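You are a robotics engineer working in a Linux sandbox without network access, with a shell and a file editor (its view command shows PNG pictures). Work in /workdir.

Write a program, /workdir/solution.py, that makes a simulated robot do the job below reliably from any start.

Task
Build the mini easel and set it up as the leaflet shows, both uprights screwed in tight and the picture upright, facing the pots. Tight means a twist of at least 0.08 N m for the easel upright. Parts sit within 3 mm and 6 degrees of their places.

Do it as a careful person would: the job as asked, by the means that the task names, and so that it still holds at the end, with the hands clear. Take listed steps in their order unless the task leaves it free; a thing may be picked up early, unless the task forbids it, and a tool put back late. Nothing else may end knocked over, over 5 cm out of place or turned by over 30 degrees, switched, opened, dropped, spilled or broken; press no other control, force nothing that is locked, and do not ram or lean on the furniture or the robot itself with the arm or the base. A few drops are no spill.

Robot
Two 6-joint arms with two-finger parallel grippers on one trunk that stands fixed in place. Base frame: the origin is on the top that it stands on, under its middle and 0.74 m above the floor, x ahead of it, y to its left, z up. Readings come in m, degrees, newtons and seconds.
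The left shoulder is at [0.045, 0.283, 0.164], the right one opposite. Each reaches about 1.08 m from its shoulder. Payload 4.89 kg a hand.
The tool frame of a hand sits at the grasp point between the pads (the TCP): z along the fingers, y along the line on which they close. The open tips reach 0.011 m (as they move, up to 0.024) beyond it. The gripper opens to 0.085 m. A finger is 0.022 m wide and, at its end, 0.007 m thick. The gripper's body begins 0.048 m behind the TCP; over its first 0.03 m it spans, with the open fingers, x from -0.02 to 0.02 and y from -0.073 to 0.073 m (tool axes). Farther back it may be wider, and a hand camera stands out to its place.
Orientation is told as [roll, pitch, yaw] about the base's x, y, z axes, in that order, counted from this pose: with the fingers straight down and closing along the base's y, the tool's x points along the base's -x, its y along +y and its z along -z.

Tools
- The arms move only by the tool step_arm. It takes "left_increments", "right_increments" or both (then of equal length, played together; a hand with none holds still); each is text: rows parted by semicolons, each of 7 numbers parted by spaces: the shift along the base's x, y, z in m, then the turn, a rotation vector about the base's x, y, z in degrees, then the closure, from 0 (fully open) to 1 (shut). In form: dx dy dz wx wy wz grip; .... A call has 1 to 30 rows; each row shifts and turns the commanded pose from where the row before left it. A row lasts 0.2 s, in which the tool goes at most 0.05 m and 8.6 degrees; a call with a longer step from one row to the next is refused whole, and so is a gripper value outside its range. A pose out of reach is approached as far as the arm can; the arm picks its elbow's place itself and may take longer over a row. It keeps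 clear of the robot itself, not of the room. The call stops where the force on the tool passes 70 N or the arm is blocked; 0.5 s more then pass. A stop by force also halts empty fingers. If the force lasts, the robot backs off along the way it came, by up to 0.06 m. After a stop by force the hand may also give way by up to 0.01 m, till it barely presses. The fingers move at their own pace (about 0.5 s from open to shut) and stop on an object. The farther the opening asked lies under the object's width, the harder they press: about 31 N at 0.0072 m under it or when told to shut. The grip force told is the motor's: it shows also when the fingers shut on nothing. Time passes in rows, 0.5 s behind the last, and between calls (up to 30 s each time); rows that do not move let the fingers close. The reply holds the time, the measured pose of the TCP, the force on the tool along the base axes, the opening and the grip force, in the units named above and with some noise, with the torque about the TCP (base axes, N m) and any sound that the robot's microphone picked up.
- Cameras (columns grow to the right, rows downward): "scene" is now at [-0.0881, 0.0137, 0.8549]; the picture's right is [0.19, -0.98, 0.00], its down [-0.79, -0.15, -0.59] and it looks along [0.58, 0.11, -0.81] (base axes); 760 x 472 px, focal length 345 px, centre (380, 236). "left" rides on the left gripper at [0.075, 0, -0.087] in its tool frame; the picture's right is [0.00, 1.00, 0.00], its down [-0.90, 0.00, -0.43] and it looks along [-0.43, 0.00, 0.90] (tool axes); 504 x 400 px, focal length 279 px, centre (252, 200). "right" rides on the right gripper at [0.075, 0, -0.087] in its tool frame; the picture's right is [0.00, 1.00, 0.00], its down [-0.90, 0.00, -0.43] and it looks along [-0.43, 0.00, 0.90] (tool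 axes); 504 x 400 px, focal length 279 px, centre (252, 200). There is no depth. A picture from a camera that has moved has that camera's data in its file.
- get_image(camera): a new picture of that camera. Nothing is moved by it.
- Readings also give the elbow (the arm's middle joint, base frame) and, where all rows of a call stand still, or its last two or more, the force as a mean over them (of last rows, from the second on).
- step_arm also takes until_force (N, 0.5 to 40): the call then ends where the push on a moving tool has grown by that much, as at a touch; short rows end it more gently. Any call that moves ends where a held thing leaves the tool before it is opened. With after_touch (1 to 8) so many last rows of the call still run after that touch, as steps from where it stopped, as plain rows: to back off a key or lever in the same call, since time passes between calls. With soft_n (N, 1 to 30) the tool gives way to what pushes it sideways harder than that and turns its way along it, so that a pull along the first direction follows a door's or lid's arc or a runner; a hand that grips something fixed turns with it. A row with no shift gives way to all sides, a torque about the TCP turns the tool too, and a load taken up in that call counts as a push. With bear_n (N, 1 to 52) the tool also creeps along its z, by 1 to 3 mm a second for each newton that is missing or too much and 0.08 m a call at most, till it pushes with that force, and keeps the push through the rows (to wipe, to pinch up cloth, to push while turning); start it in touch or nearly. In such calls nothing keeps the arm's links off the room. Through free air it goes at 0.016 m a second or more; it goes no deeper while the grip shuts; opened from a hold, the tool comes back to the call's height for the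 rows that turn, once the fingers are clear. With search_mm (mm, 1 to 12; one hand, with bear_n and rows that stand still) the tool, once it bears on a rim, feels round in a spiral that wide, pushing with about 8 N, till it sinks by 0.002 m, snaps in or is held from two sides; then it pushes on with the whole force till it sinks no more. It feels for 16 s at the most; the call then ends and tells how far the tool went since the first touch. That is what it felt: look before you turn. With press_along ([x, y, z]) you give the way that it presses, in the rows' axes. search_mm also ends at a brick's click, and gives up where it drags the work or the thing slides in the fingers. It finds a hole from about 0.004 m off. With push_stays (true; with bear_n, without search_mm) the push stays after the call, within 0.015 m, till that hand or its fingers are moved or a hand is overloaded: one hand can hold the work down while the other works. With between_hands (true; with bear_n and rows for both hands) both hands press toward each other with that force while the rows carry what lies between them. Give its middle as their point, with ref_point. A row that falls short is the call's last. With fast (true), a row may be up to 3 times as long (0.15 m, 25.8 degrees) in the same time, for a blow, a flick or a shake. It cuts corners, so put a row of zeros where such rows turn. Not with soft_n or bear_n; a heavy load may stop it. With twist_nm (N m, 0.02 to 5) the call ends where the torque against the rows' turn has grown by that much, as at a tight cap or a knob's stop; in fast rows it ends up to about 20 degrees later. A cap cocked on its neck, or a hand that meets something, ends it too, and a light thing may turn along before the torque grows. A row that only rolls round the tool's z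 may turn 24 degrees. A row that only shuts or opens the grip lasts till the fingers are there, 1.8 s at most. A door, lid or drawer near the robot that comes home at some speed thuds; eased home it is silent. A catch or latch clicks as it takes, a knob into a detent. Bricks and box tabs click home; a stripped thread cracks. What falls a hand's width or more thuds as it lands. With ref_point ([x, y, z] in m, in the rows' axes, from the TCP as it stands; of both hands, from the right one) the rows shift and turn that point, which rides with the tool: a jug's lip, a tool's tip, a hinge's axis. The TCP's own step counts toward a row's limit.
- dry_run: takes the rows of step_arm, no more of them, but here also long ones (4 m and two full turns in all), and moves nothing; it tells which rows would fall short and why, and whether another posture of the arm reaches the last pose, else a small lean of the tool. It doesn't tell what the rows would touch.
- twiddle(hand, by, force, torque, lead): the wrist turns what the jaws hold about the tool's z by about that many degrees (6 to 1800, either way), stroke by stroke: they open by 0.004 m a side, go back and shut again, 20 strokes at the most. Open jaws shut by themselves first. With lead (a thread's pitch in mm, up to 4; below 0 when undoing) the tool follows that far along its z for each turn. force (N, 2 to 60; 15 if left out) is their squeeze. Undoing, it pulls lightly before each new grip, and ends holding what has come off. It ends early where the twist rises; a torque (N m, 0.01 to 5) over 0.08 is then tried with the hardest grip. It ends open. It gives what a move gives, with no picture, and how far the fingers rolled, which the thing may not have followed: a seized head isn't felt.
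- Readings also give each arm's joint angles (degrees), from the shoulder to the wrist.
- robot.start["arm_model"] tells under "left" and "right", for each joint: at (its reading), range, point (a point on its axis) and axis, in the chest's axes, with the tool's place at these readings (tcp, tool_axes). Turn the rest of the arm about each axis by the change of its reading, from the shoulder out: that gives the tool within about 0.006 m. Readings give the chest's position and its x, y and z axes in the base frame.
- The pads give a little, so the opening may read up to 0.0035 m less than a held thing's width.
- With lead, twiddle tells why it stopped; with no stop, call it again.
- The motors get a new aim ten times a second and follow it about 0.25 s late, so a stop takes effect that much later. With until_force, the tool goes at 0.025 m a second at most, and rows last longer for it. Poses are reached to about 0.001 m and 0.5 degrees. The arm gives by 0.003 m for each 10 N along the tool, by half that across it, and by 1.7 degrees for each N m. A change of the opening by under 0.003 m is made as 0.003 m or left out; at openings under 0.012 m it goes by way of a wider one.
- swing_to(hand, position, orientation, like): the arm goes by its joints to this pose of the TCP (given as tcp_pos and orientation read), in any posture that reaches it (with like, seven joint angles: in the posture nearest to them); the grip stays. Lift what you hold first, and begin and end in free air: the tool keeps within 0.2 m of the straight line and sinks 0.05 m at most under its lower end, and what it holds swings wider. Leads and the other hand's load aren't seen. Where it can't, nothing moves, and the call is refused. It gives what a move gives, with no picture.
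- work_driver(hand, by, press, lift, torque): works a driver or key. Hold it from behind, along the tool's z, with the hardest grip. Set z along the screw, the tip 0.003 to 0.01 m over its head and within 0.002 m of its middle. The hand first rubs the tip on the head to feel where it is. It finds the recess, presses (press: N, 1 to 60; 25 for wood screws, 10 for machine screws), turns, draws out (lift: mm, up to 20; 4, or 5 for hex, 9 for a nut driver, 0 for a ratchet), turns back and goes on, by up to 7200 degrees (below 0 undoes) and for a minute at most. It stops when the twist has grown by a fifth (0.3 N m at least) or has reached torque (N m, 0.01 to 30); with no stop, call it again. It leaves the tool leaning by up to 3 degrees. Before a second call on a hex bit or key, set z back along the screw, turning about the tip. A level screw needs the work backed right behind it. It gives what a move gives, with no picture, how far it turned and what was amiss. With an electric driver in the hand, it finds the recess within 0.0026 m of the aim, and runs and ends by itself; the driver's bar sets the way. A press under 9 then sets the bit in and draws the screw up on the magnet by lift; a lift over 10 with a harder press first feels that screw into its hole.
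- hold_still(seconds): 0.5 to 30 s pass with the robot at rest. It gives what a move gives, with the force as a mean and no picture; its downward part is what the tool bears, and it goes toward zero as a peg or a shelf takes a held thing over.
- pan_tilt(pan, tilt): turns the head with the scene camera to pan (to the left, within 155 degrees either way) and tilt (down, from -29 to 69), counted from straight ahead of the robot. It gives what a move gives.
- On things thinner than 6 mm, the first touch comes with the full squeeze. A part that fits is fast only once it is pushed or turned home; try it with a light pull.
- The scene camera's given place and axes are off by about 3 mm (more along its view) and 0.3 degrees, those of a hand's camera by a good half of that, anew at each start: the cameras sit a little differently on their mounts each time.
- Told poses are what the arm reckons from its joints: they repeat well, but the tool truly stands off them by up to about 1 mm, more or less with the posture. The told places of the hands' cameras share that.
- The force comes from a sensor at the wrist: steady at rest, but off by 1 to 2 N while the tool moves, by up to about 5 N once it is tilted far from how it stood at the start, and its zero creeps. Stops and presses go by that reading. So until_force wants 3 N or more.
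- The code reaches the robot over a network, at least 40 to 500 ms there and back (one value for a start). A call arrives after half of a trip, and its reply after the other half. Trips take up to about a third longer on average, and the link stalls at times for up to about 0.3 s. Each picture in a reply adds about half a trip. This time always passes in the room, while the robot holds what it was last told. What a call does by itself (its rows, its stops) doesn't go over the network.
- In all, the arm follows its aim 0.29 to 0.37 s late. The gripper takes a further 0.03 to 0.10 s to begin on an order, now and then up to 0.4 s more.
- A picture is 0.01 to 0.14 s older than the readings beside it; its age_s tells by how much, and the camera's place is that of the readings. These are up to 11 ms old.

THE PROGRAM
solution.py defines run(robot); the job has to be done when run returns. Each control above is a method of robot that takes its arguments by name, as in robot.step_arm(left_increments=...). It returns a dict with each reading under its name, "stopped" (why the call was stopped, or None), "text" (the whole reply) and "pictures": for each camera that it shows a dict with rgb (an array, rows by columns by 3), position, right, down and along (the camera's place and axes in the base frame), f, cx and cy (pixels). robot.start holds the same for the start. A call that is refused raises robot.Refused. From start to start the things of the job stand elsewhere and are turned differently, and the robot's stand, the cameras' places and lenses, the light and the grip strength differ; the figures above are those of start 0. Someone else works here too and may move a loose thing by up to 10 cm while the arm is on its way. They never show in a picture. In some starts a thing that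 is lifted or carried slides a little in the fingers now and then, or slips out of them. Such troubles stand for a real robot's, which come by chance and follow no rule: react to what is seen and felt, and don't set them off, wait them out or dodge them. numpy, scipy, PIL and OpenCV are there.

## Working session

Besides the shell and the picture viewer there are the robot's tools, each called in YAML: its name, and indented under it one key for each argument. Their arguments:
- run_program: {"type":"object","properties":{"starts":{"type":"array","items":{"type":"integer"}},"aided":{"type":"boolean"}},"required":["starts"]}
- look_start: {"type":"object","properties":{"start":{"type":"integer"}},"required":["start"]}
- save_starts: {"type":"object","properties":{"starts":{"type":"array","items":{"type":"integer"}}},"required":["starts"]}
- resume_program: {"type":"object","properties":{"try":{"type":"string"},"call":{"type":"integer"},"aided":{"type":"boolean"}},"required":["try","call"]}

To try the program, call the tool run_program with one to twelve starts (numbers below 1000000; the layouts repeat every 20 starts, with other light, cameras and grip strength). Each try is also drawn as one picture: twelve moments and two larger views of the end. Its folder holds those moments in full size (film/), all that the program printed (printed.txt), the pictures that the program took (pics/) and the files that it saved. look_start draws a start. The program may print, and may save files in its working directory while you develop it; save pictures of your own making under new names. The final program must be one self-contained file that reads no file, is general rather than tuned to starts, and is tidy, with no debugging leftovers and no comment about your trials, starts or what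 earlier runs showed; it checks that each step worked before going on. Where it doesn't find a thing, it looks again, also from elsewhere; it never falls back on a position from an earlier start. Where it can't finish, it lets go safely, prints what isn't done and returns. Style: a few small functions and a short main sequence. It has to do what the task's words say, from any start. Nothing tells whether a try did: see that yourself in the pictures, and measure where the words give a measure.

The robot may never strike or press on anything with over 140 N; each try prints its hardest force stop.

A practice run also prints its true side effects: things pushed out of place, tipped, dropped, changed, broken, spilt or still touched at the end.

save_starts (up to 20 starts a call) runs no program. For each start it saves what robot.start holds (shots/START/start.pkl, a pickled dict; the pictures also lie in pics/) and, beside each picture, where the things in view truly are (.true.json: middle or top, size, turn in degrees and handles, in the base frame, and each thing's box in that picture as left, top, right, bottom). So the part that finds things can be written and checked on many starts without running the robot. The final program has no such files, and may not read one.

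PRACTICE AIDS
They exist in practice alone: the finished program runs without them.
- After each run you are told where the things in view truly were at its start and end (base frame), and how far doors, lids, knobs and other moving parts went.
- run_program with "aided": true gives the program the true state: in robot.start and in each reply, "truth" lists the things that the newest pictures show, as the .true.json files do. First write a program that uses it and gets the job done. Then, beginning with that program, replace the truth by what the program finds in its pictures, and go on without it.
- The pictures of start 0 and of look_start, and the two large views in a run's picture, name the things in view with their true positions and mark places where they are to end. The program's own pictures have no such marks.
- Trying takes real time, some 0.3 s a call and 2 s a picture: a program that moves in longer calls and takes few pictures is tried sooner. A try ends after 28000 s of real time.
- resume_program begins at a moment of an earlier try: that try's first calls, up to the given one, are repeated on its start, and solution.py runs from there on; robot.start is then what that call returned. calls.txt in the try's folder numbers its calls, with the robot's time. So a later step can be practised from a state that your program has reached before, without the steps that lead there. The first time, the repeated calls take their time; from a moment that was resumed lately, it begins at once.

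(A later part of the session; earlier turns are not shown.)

```bash
cd /workdir && wc -l src/*.py && cat src/a_geo.py src/b_parts.py
```

```text
  193 src/a_geo.py
  108 src/b_parts.py
   95 src/c_robot.py
  181 src/d_arm.py
  249 src/e_see.py
  178 src/f_bench.py
  295 src/g_handle.py
   58 src/h_main.py
   69 src/x_debug.py
    6 src/y_room.py
 1432 total
"""Builds the mini easel of the leaflet with two arms.

Lengths are in mm, angles in degrees, and a pose is a 4 x 4 matrix in the robot's base frame.
Every part has a shape model. It is found by its colour, measured by fitting the model's
outline to the pictures, and moved along paths that are checked against all other models.
"""
from copy import copy
from functools import cached_property, lru_cache
from itertools import chain, islice, product

import cv2
import numpy as np
from scipy.spatial import ConvexHull
from scipy.spatial.distance import cdist
from scipy.spatial.transform import Rotation

X, Y, Z = np.eye(3)
SAME = np.eye(4)
inv, norm = np.linalg.inv, np.linalg.norm


class Trouble(Exception):
    """A step did not go as planned."""


class NoRoom(Trouble):
    """An arm has no room for what it should do."""


class Slipped(Trouble):
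    """A thing has left the fingers."""


class BadHold(Trouble):
    """A thing sits in the fingers so that it has to be taken anew."""


# ---------------------------------------------------------------- poses

def unit(v):
    return v / np.maximum(norm(v, axis=-1, keepdims=True), 1e-9)


def pose(rotation=np.eye(3), position=(0, 0, 0)):
    out = np.eye(4)
    out[:3, :3], out[:3, 3] = rotation, position
    return out


def shift(x=0, y=0, z=0):
    return pose(position=(x, y, z))


def turn(axis, degrees):
    return pose(Rotation.from_rotvec(axis * degrees, degrees=True).as_matrix())


def axes(z, x, position=(0, 0, 0)):
    """The pose with this z axis and an x axis as near to x as can be."""
    z = unit(np.array(z, float))
    x = unit(x - np.dot(x, z) * z)
    return pose(np.column_stack([x, np.cross(z, x), z]), position)


def nudge(step):
    """The pose of a shift (first three numbers) and a rotation vector (last three)."""
    return pose(Rotation.from_rotvec(step[3:], degrees=True).as_matrix(), step[:3])


def stepped(frame, step):
    """The frame after a shift and a turn about its origin, both along the base's axes."""
    return pose(nudge(step)[:3, :3] @ frame[:3, :3], frame[:3, 3] + step[:3])


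def as_step(frame):
    return np.r_[frame[:3, 3], Rotation.from_matrix(frame[:3, :3]).as_rotvec(degrees=True)]


def between(start, end):
    """The shift and the turn from one pose to another, along the base's axes."""
    return as_step(pose(end[:3, :3] @ start[:3, :3].T, end[:3, 3] - start[:3, 3]))


def apply(frame, points):
    return np.asarray(points, float) @ np.swapaxes(frame[..., :3, :3], -1, -2) + frame[..., None, :3, 3]


def angle(a, b):
    return np.degrees(np.arccos(np.clip((unit(a) * unit(b)).sum(-1), -1, 1)))


def heading(frame):
    return np.degrees(np.arctan2(frame[1, 0], frame[0, 0]))


DOWN = pose(np.diag([-1.0, 1.0, -1.0]))


# ---------------------------------------------------------------- shapes

class Solid:
    """A convex piece of a thing, given by its corners."""

    def __init__(self, corners, colour=None, is_round=False, frame=SAME):
        corners = np.array(corners, float)
        low, high = corners.min(0), corners.max(0)
        self.corners, self.colour, self.is_round = apply(frame, corners), colour, is_round
        self.planes = np.unique(ConvexHull(self.corners).equations.round(5), axis=0)
        self.frame, self.half = frame @ shift(*(low + high) / 2), (high - low) / 2

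    def distance(self, frame, points):
        """Signed distance of points from the box or cylinder that encloses this piece."""
        local = np.abs(apply(inv(frame @ self.frame), points))
        x, y, z = (local[..., i] - self.half[i] for i in range(3))
        if self.is_round:
            x = np.hypot(local[..., 0], local[..., 1]) - self.half[0]
            y = np.minimum(x, 0)
        outside = np.sqrt(np.maximum(x, 0) ** 2 + np.maximum(y, 0) ** 2 + np.maximum(z, 0) ** 2)
        return outside + np.minimum(np.maximum(np.maximum(x, y), z), 0)

    def hides(self, frame, eye, points):
        """Which of the points lie behind this piece, seen from the eye."""
        eye, points = apply(inv(frame), [eye])[0], apply(inv(frame), points)
        start = self.planes[:, :3] @ eye + self.planes[:, 3] + 0.3
        rate = (points - eye) @ self.planes[:, :3].T
        cross = -start / np.where(np.abs(rate) < 1e-9, 1e-9, rate)
        enter = np.where(rate < -1e-9, cross, 0).max(1)
        leave = np.where(rate >= -1e-9, cross, 1).min(1)
        return np.maximum(enter, 0) < np.minimum(leave, 1)

    def skin(self, gap=13):
        """Points on the enclosing box or cylinder."""
        grid = [np.linspace(-1, 1, int(np.ceil(2 * h / gap)) + 1) for h in self.half]
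        points = np.array(list(product(*grid)))
        points = points[np.abs(points).max(1) == 1]
        if self.is_round:
            points[:, :2] = unit(points[:, :2]) * np.abs(points[:, :2]).max(1, keepdims=True)
        return apply(self.frame, points * self.half)


def block(xs, ys, zs, colour=None, frame=SAME):
    return Solid(list(product(xs, ys, zs)), colour, frame=frame)


def circle(radius, count=40):
    angles = np.arange(count) * 2 * np.pi / count
    return radius * np.column_stack([np.cos(angles), np.sin(angles), np.zeros(count)])


def lathed(profile, colour=None, frame=SAME):
    """A round piece from its (radius, height) pairs."""
    return Solid(np.vstack([circle(r) + z * Z for r, z in profile]), colour, True, frame)


class Thing:
    """A rigid thing and its pose, which is None until it is found.

    holes: the rims of its holes, as (x, y, z, radius, facing); mark: a grey or blue spot that tells its ends apart;
    rests: the ways in which it may lie, the usual one first; raised: how high over the table it usually lies;
    twins: the turns that leave it as it is; grasps: tool poses in its frame with the widths there, the best first.
    """

    def __init__(self, name, solids, holes=(), mark=None, rests=(SAME,), raised=5, twins=(SAME,), grasps=()):
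        self.name, self.solids, self.holes, self.mark = name, solids, holes, mark
        self.twins, self.grasps, self.pose = np.array(twins), grasps, None
        self.corners = np.vstack([solid.corners for solid in solids])
        self.rests = [shift(z=(5 if rank else raised) - apply(rest, self.corners)[:, 2].min()) @ rest for rank, rest in enumerate(rests)]
        self.middle = (self.corners.min(0) + self.corners.max(0)) / 2
        self.radius = norm(self.corners - self.middle, axis=1).max()
        self.colours = {solid.colour for solid in solids}

    @cached_property
    def skin(self):
        return np.vstack([solid.skin() for solid in self.solids])

    def at(self, frame):
        """A copy of it in that pose."""
        other = copy(self)
        other.pose = frame
        return other

    def centre(self):
        return apply(self.pose, [self.middle])[0]

    def turned(self, change):
        """Its pose after a turn about its middle."""
        return shift(*self.centre()) @ change @ shift(*-self.centre()) @ self.pose

    def levelled(self):
        """Its pose with the most nearly upright of its axes quite upright."""
        axis = self.pose[:3, np.abs(self.pose[2, :3]).argmax()]
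        axis = axis * np.sign(axis[2])
        return self.turned(turn(unit(np.cross(axis, Z)), angle(axis, Z)))


# ---------------------------------------------------------------- the kit

# The parts have their origin underneath and stand as in the finished easel, whose front is -y.
BASE_TOP, ROD_LENGTH, STUD_LENGTH, PITCH = 26, 222, 7, 1.25
ROD_TOP = BASE_TOP + ROD_LENGTH

# The leaflet's steps in their order: each part's place on the base, and how far above it the way is free.
STEPS = {
    'upright 1': ((-55, 45, BASE_TOP), STUD_LENGTH),
    'upright 2': ((55, 45, BASE_TOP), STUD_LENGTH),
    'collar 1': ((-55, 45, BASE_TOP), ROD_TOP - BASE_TOP),
    'collar 2': ((55, 45, BASE_TOP), ROD_TOP - BASE_TOP),
    'ledge': ((0, 45, 50), ROD_TOP - 50),
    'canvas': ((0, 26.2, 72), ROD_TOP - 72),
    'clamp': ((0, 45, 202), ROD_TOP - 202 + 8),
    'crest': ((0, 45, 237), ROD_TOP - 237),
    'beaker': ((-75, -40, 16), 10),
    'tub': ((75, -40, 16), 10),
}


def finger_tip(opening):
    """How far the finger tips reach beyond the TCP."""
    return np.sqrt(57.5 ** 2 - (opening / 2 - 5.5) ** 2) - 33


def grasp(point, width, tilt=0, yaw=0, beyond=0):
    """A grasp across y whose finger tips end beyond the point; a positive tilt lifts the camera."""
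    return shift(*point) @ turn(Z, yaw) @ turn(Y, tilt) @ DOWN @ shift(z=beyond - finger_tip(width)), width


def make_parts():
    def bores(height, radius, xs=(-55, 55)):
        return [(x, 0, z, radius, facing) for x in xs for z, facing in ((height, 1), (0, -1))]

    def from_above(xs, y, z, width, tilts=(0,), roll=0):
        """Grasps across a long part that is rolled so, with the finger tips down to z."""
        return [(turn(X, -roll) @ grasp((x * way, y, z + 11 * abs(np.sin(np.radians(tilt)))), width, tilt, 90 - 90 * way)[0], width)
                for tilt in tilts for x in xs for way in (1, -1)]

    def rolled(*rolls):
        return [SAME] + [turn(X, roll) for roll in rolls]

    spins, ends, leans = [turn(Z, yaw) for yaw in range(0, 360, 15)], (45, -45), (0, 30, -30)
    lying = turn(Y, 90)
    sockets = [(*STEPS[name][0][:2], BASE_TOP, radius, 1)
               for name, radius in (('upright 1', 4), ('upright 2', 4), ('beaker', 22.75), ('tub', 22.75))]
    arch = [(x, y, z) for x, rise, _ in circle(72)[:21] for y in (-14, 14) for z in (0, 16 + rise * 16 / 72)]
    stretcher = [(x * (90 - a), y * (8.5 - b), 65 + z * (65 - c)) for x, y, z in product((-1, 1), repeat=3) for a, b, c in 1.2 * (1 - np.eye(3))]
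    rod = dict(solids=[lathed([(8, 0), (8, ROD_LENGTH - 6), (5, ROD_LENGTH)], 'wood'),
                       lathed([(3, -STUD_LENGTH), (4, 1 - STUD_LENGTH), (4, 0)], 'steel')],
               mark=(0, 0, -3), rests=[lying], raised=12, twins=spins,
               grasps=[grasp((0, 0, ROD_LENGTH - 33), 16), *[grasp((0, 0, 110), 16, 90, beyond=depth) for depth in (11, 6)]])
    collar = dict(solids=[lathed([(22, 0), (22, 24)], 'green')], holes=bores(24, 8.3, [0]), rests=[SAME, lying],
                  twins=spins + [spin @ shift(z=24) @ turn(X, 180) for spin in spins],
                  grasps=[grasp((0, 0, z), 44, tilt, beyond=8.5) for z, tilt in [*product((19, 23), (55, 65)), (14, 0), (16, 30), (12, 90)]])
    pot = dict(rests=[SAME, lying, turn(X, 180)], twins=spins,
               grasps=[grasp((0, 0, 39), 44, tilt, beyond=13) for tilt in (15, 30, -15, -30, 45, -45, 60)]
               + [grasp((0, 0, z), 44, tilt, beyond=13) for z, tilt in ((23, 90), (23, -90), (14, 130), (14, -130))])
    parts = [
        Thing('base', [block((-120, 120), (-75, 75), (0, BASE_TOP), 'wood')], sockets, raised=0),
        Thing('canvas', [Solid(stretcher, 'white')], mark=(0, -9, 35), rests=rolled(90, -90), raised=9,
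              grasps=from_above([-12], 0, 100, 17, (0, 25, -25))),
        Thing('ledge', [block((-90, 90), (-36, 18), (0, 22), 'wood'), block((-90, 90), (-36, -29.5), (20, 31), 'wood')],
              bores(22, 8.6), rests=rolled(190, 90, -90), raised=19,
              grasps=from_above([41], -9, 3.5, 54, (55, 62)) + from_above(ends, 9, -17, 54, leans, 180)
              + from_above(ends, -11, -10, 22, leans, 90) + from_above(ends, 15.5, 10, 31, leans, -90)
              + from_above([0], -32.75, 22.5, 6.5) + from_above(ends, -9, 4, 54)),
        Thing('crest', [Solid(arch, 'wood')], rests=rolled(90, 180), raised=21, twins=[SAME, turn(Z, 180)],
              grasps=(from_above((0, 25), 0, 6, 28, (0, 20, -20)) + from_above(ends, 0, 6, 28, leans)
                      + from_above(ends, 0, -22, 28, leans, 180) + from_above((30, -30), -15.5, -9, 31, leans, 90)
                      + from_above((30, -30), 15.5, -9, 31, leans, -90))[::2]),
        Thing('upright 1', **rod), Thing('upright 2', **rod),
        Thing('clamp', [block((-72, 72), (-37, 14), (0, 12), 'green'), block((-25, 25), (-37, -32), (-8, 2), 'green')],
              bores(12, 8.8), rests=rolled(180, 90, -90), raised=4,
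              grasps=from_above((0, 25, -25, 50), -11.5, 2.5, 51, (0, 20, -20)) + from_above(ends, 11.5, -9.5, 51, leans, 180)
              + from_above(ends, -6, -12, 12, leans, 90) + from_above(ends, 6, 10, 12, leans, -90)),
        Thing('collar 1', **collar), Thing('collar 2', **collar),
        Thing('beaker', [lathed([(21, 0), (22, 1.5), (22, 55)], 'blue')], [(0, 0, 55, 19, 1)], **pot),
        Thing('tub', [lathed([(21, 0), (22, 1.5), (22, 35)], 'pink'), lathed([(23, 35), (23, 45), (21.5, 46.5)], 'white')], **pot),
    ]
    return {part.name: part for part in parts}


def make_leaflet():
    """The leaflet on its stand, with grasps along its upper edge."""
    panel = shift(0, -96.5, 0) @ turn(X, -30)
    grasps = [grasp((x, 1.5, 290), 3, tilt, yaw, beyond=8)
              for x in (0, -70, 70, -180, 180) for tilt in (-60, -30, 0, 30, 60) for yaw in (0, 180)]
    return Thing('leaflet', [block((-210, 210), (-96.5, 96.5), (0, 3), 'white'),
                             block((-210, 210), (0, 3), (0, 305), 'white', panel)],
                 raised=0, grasps=[(panel @ tool, width) for tool, width in grasps])


def make_boards():
    """The boards that the kit is laid out on, each counted from the table under the part that marks it."""
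    cradles = [block((x - 4, x + 4), (46, 121), (9, 25)) for x in (-70, 70)]
    rails = [block((-115, 20), (y - 4, y + 4), (9, 21)) for y in (-103, -184)]
    return {'ledge': Thing('board', [block((-140, 140), (-116, 124), (-20, 9)), *cradles]),
            'canvas': Thing('board', [block((-120, 120), (-248, 32), (-20, 9)), block((-60, 60), (-16, 16), (9, 25)), *rails])}


def make_room():
    """The post and the low wall beside the table and the socket bar behind it; y counts from the table's right edge."""
    return [Thing('post', [block((186, 342), (-150, -6), (-100, 1000), 'white'), block((160, 390), (-400, -120), (-100, 330), 'white')]),
            Thing('bar', [block((-180, -134), (0, 750), (0, 250))])]
```

```bash
cd /workdir && cat src/c_robot.py src/d_arm.py
```

```text
# ---------------------------------------------------------------- the robot's own shape

@lru_cache(None)
def hand_solids(opening):
    """Pads, finger linkages and palm in the tool frame."""
    y, tip = opening / 2, finger_tip(opening)
    solids = []
    for side in (-1, 1):
        pad = product((-11, 11), (y, y + 7.5), (tip - 37.5, tip))
        back = [(x, y + out, tip - up) for x in (-13.5, 13.5) for out, up in ((7, 16), (2, 38), (2, 50), (31, 45), (32, 56))]
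        link = [(x, out, z) for x in (-19.5, 19.5) for out, z in
                ((y + 2, tip - 41), (y + 13, tip - 40), (y + 32, tip - 54), (62 + y / 7, -60 - y / 2), (62, -93), (7, -80))]
        solids += [Solid(np.array(list(corners)) * (1, side, 1)) for corners in (pad, back, link)]
    return solids + [block((-20, 20), (-37, 37), (-95, -56)), block((-36, 36), (-37, 37), (-95, -68))]


@lru_cache(None)
def hand_balls(opening):
    """Balls (x, y, z, radius) that fill the hand, with a margin that grows away from the tips."""
    balls = []
    for solid in hand_solids(opening):
        ends = solid.corners[ConvexHull(solid.corners).simplices]
        shares = np.array([s for s in product(range(4), repeat=3) if sum(s) == 3]) / 3
        points = np.vstack([solid.corners, (shares @ ends).reshape(-1, 3)])
        points = points[np.unique((points // 9).astype(int), axis=0, return_index=True)[1]]
        points = np.unique(np.vstack([solid.corners, points]), axis=0)
        balls += [(*point, np.clip(-point[2] / 10, 1, 5)) for point in points]
    balls += [(0, 0, z, 43) for z in range(-180, -100, 15)]
    balls += [(82, 0, z, 21) for z in (-92, -103)] + [(x, 0, -115, 16) for x in (45, 62)]
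    balls += [(-43, y, z, 18) for y in (-8, 8) for z in (-92, -108)]
    return np.array(balls)


def hand_at(tool, opening):
    """A hand as an obstacle."""
    return Thing('hand', hand_solids(round(np.clip(opening, 0, 85)))).at(tool)


def arm_balls(side, tools):
    """For tool poses: the arm's ball centres, their radii, the wrist's roll and the joints' slack."""
    x, z = tools[:, :3, 0], tools[:, :3, 2]
    foot, wrist = np.array([60, side * 420, 164]), tools[:, :3, 3] - 242 * z
    away = np.hypot(*(wrist - foot)[:, :2].T)
    pan = np.arctan2(*(wrist - foot)[:, 1::-1].T) + side * np.arcsin(134 / np.maximum(away, 134))
    ahead = np.column_stack([np.cos(pan), np.sin(pan), 0 * pan])
    inward = -side * np.cross(Z, ahead)
    knuckle = unit(side * np.cross(inward, z))
    bend = wrist - 100 * knuckle
    fore = bend - 127 * inward
    out, up = ((fore - foot) * ahead).sum(1), (fore - foot)[:, 2]
    reach = np.hypot(out, up)
    lift = np.arctan2(out, up) - np.arccos(np.clip((425 ** 2 + reach ** 2 - 392 ** 2) / (850 * reach), -1, 1))
    upper = np.sin(lift)[:, None] * ahead + np.cos(lift)[:, None] * Z
    shoulder = foot + 138 * inward
    elbow = shoulder + 425 * upper
    tubes = [(shoulder + 20 * inward, shoulder - 60 * inward, 60, 3), (shoulder, shoulder + 100 * upper, 58, 5),
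             (shoulder + 125 * upper, elbow, 50, 10), (elbow + 15 * inward, elbow - 131 * inward, 60, 4),
             (elbow - 131 * inward, fore, 42, 10), (fore - 20 * inward, bend, 44, 4),
             (bend - 20 * knuckle, wrist, 44, 4), (wrist - 20 * z, wrist + 50 * z, 44, 3)]
    centres = np.stack([a + (b - a) * t for a, b, _, count in tubes for t in np.linspace(0, 1, count)], 1)
    radii = np.concatenate([[radius + 6] * count for _, _, radius, count in tubes])
    roll = np.degrees(np.arctan2((np.cross(x, knuckle) * z).sum(1), -(knuckle * x).sum(1)))
    square = np.degrees(np.arccos(np.abs((z * inward).sum(1)).clip(0, 1)))
    slack = np.min([(805 - reach) / 2, (reach - 170) / 2, (away - 190) / 2, square - 22, 170 - np.abs(roll)], axis=0)
    return centres, radii, roll, slack


def gaps(centres, radii, things, table=True):
    """The room that each ball leaves to the things and the table, up to 40 mm."""
    room = np.minimum(centres[..., 2] - radii + (0 if table else 99), 40)
    for thing in things:
        near = norm(centres - thing.centre(), axis=-1) - radii < thing.radius + 40
        if near.any():
            distance = np.full(near.shape, np.inf)
            distance[near] = np.min([solid.distance(thing.pose, centres[near]) for solid in thing.solids], axis=0)
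            room = np.minimum(room, distance - radii)
    return room


def glide(start, end, laps=0, pace=40):
    """Poses from start to end, eased at both ends; the turn about the vertical may take extra laps."""
    change = Rotation.from_matrix(end[:3, :3] @ start[:3, :3].T)
    yaw = (np.degrees(2 * np.arctan2(*change.as_quat()[2:])) + 180) % 360 - 180 + 360 * laps
    tip = (Rotation.from_rotvec(-yaw * Z, degrees=True) * change).as_rotvec(degrees=True)
    travel = end[:3, 3] - start[:3, 3]
    rows = max(norm(travel) / pace, np.hypot(yaw, norm(tip)) / 7.5)
    count = int(np.ceil(rows + 2)) if rows > 0.3 else 1
    speed = np.minimum(np.minimum(np.arange(count) + 1, count - np.arange(count)), 3)
    share = (np.cumsum(speed) / speed.sum())[:, None]
    turns = Rotation.from_rotvec(share * yaw * Z, degrees=True) * Rotation.from_rotvec(share * tip, degrees=True)
    poses = np.tile(start, (count, 1, 1))
    poses[:, :3, :3], poses[:, :3, 3] = turns.as_matrix() @ start[:3, :3], start[:3, 3] + share * travel
    return poses


# ---------------------------------------------------------------- moving

def camera_pose(picture):
    turned = np.column_stack([picture[key] for key in ('right', 'down', 'along')])
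    return pose(Rotation.from_matrix(turned).as_matrix(), 1000 * np.array(picture['position']))


class Arm:
    """One arm: its readings, the room that it has, and its moves."""

    def __init__(self, robot, name):
        self.robot, self.name, self.side = robot, name, 1 if name == 'left' else -1
        self.held, self.hold = None, None   # the thing in the fingers and its pose in the tool frame
        self.other, self.width = None, 85
        self.read(robot.start)
        self.home = shift(500, self.side * 330, 380) @ DOWN
        self.eye = inv(self.pose) @ camera_pose(robot.start['pictures'][name])
        self.mount = SAME                   # how far the camera truly sits from its told place

    def read(self, reply):
        turned = Rotation.from_euler('xyz', reply[self.name + '_orientation'], degrees=True)
        self.pose = pose(turned.as_matrix(), 1000 * np.array(reply[self.name + '_tcp_pos'])) @ DOWN
        self.opening = 1000 * reply[self.name + '_opening']
        self.force = np.array(reply[self.name + '_wrist_force'])
        if self.held and self.opening < self.grip_width - 4.5:
            self.held.pose, self.held = None, None
        if self.held:
            self.held.pose = self.pose @ self.hold

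    def call(self, control, **arguments):
        """Calls a control of the robot and reads the reply."""
        try:
            reply = getattr(self.robot, control)(**arguments)
        except self.robot.Refused as refusal:
            raise Trouble('a move was refused: %s' % refusal)
        held = self.held
        self.read(reply)
        if held and not self.held:
            raise Slipped('the %s slipped out of the fingers' % held.name)
        return reply

    def balls(self, tool):
        """The arm with its wrist and camera at this tool pose, coarsely."""
        centres, radii = arm_balls(self.side, tool[None])[:2]
        return np.vstack([centres[0], apply(tool, [(0, 0, -130), (70, 0, -100), (-40, 0, -100)])]), np.r_[radii, 45, 35, 22]

    def room(self, tools, things, opening=None, load=None, beside=None, snug=False):
        """For each tool pose, the least room left to things, the table, both arms and the joints' limits.

        load: points of a held thing in the tool frame; beside: the other arm's tool pose, if not the present one.
        The arm's links count their room threefold, and with snug so do the finger tips.
        """
        tools = np.reshape(tools, (-1, 4, 4))
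        links, sizes, _, slack = arm_balls(self.side, tools)
        hand = hand_balls(round(np.clip(self.width if opening is None else opening, 0, 85)))
        weights = np.r_[np.full(len(sizes), 3), np.where(snug & (hand[:, 2] > -10), 3, 1)]
        if load is not None:
            hand = np.vstack([hand, np.column_stack([load, np.full(len(load), 2)])])
            weights = np.r_[weights, np.ones(len(load))]
        centres, radii = np.hstack([links, apply(tools, hand[:, :3])]), np.r_[sizes, hand[:, 3]]
        beside = self.other.pose if beside is None else beside
        free = gaps(centres, radii, [*things, hand_at(beside, self.other.opening)]) * weights
        few, (others, other_radii) = np.r_[0:len(sizes), len(sizes):len(radii):7], self.other.balls(beside)
        apart = cdist(centres[:, few].reshape(-1, 3), others).reshape(len(tools), len(few), -1) - other_radii - radii[few, None]
        ends = few[len(sizes) - 7:]
        own = norm(centres[:, ends, None] - links[:, None, :18], axis=-1) - sizes[:18] - radii[ends, None]
        return np.min([3 * slack, free.min(1), apart.min((1, 2)), own.min((1, 2)) - 25], axis=0)

    def leg(self, start, end, pace=40):
        """The poses from start to end that keep the wrist's roll within its range, or None."""
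        for poses in sorted((glide(start, end, laps, pace) for laps in (0, -1, 1)), key=len):
            roll = arm_balls(self.side, np.concatenate([start[None], poses]))[2]
            if np.abs(np.diff(roll)).max() < 40:
                return poses

    def ways(self, start, goal):
        """Chains of poses from start to goal: straight, over the things, by a place in between, or by a side step."""
        def over(first, last, height, *midway):
            lifted = [shift(z=max(0, height - frame[2, 3])) @ frame for frame in (first, last)]
            return [first, lifted[0], *midway, lifted[1], last]

        heights = np.arange(min(start[2, 3], goal[2, 3]) + 45, 520, 45)
        yield [start, goal]
        for height in heights:
            yield over(start, goal, height)
        for height, (x, y), like in product(heights[::2], [(620, 150), (480, 330)], (start, goal)):
            yield over(start, goal, height, shift(x, self.side * y, height) @ turn(Z, heading(like @ turn(Z, 90)) - 90) @ turn(X, 180))
        for *step, height in np.random.default_rng(0).uniform(-1, 1, (80, 7)) * (160, 160, 80, 30, 30, 30, 250):
            yield [start, *over(stepped(start, step), goal, 250 + height)]
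            yield [*over(start, stepped(goal, step), 250 + height), goal]

    def route(self, goal, things):
        """The first way to the goal with ample room, else the roomiest free one, else None."""
        things = [thing for thing in things if thing is not self.held]
        load = apply(self.hold, self.held.skin) if self.held else None
        ends, best = np.array([self.pose, goal]), (-np.inf, None)
        end_room = self.room(ends, things, load=load)

        def spare(first, last):
            """How much room a leg lacks: 25 mm are wanted, but less near the ends of the route."""
            poses = self.leg(first, last, 15)
            if poses is None:
                return -np.inf
            room = self.room(poses, things, load=load)
            wanted = (end_room - 3 + 0.15 * norm(poses[:, None, :3, 3] - ends[:, :3, 3], axis=-1)).min(1)
            return (room - np.minimum(25, wanted)).min() if room.min() >= min(3, end_room[0] - 1) else -np.inf

        for rank, way in enumerate(self.ways(*ends)):
            pairs, worth = [(a, b) for a, b in zip(way, way[1:]) if not np.allclose(a, b)] or [ends], -rank / 20
            if worth <= best[0]:
                break
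            for pair in pairs:
                worth = min(worth, spare(*pair) - rank / 20) if worth > best[0] else -np.inf
            if worth > best[0]:
                best = worth, np.concatenate([self.leg(*pair) for pair in pairs])
        return best[1]

    def play(self, poses, **guards):
        """Sends the poses as rows, and tells why the arm stopped early, if it did."""
        grip = np.clip(1 - self.width / 85, 0, 1)
        for first in range(0, len(poses), 30):
            path = [self.pose, *poses[first:first + 30]]
            rows = [np.r_[between(a, b) * ([0.001] * 3 + [1] * 3), grip] for a, b in zip(path, path[1:])]
            text = '; '.join(' '.join('%.6f' % value for value in row) for row in rows)
            stopped = self.call('step_arm', **{self.name + '_increments': text}, **guards)['stopped']
            if stopped:
                return stopped

    def line(self, goal, pace=40, **guards):
        return self.play(glide(self.pose, goal, pace=pace), **guards)

    def settle(self, goal):
        """Comes down on a near pose in slow moves, for the arm ignores very small corrections."""
        if self.pose[2, 3] < goal[2, 3] + 6:
            self.line(shift(z=7) @ goal, 10)
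        self.line(shift(z=3) @ goal, 2.5)
        self.line(goal, 2)

    def travel(self, goal, things):
        """Goes to the goal round the things, and tells whether there was a way."""
        poses = self.route(goal, things)
        if poses is None:
            return False
        stopped = self.play(poses)
        miss = between(self.pose, goal)
        if stopped or norm(miss[:3]) > 8 or norm(miss[3:]) > 4:
            raise Trouble('the %s arm did not get there (%s)' % (self.name, stopped))
        return True

    def fingers(self, width):
        self.width = width
        self.play([self.pose])

    def take(self, thing, width):
        """Shuts the fingers, and tells whether they hold something of that width."""
        self.fingers(0)
        if width - min(4.5, width * 0.7) < self.opening < width + 3:
            self.held, self.hold, self.grip_width = thing, inv(self.pose) @ thing.pose, width
        return self.held is thing

    def release(self, spare=14):
        self.held = None
        self.fingers(self.opening + spare)

    def sight(self, tool, points, things):
        """The share of the points that the camera would show from this tool pose, clear of the fingers."""
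        camera = tool @ self.eye
        x, y, depth = apply(inv(camera), points).T
        seen = (np.abs(x) < 0.85 * depth) & (y > -0.68 * depth) & (y < 0.13 * depth)
        for thing in things:
            frame = tool @ self.hold if thing is self.held else thing.pose
            for solid in thing.solids:
                seen &= ~solid.hides(frame, camera[:3, 3], points)
        return seen.mean()


def viewpoint(target, distance, yaw=0, tilt=0):
    """The tool pose that shows the target well, from that distance."""
    return shift(*target) @ turn(Z, yaw) @ turn(Y, tilt) @ DOWN @ shift(0.2 * distance - 75, 0, 87 - distance)
```

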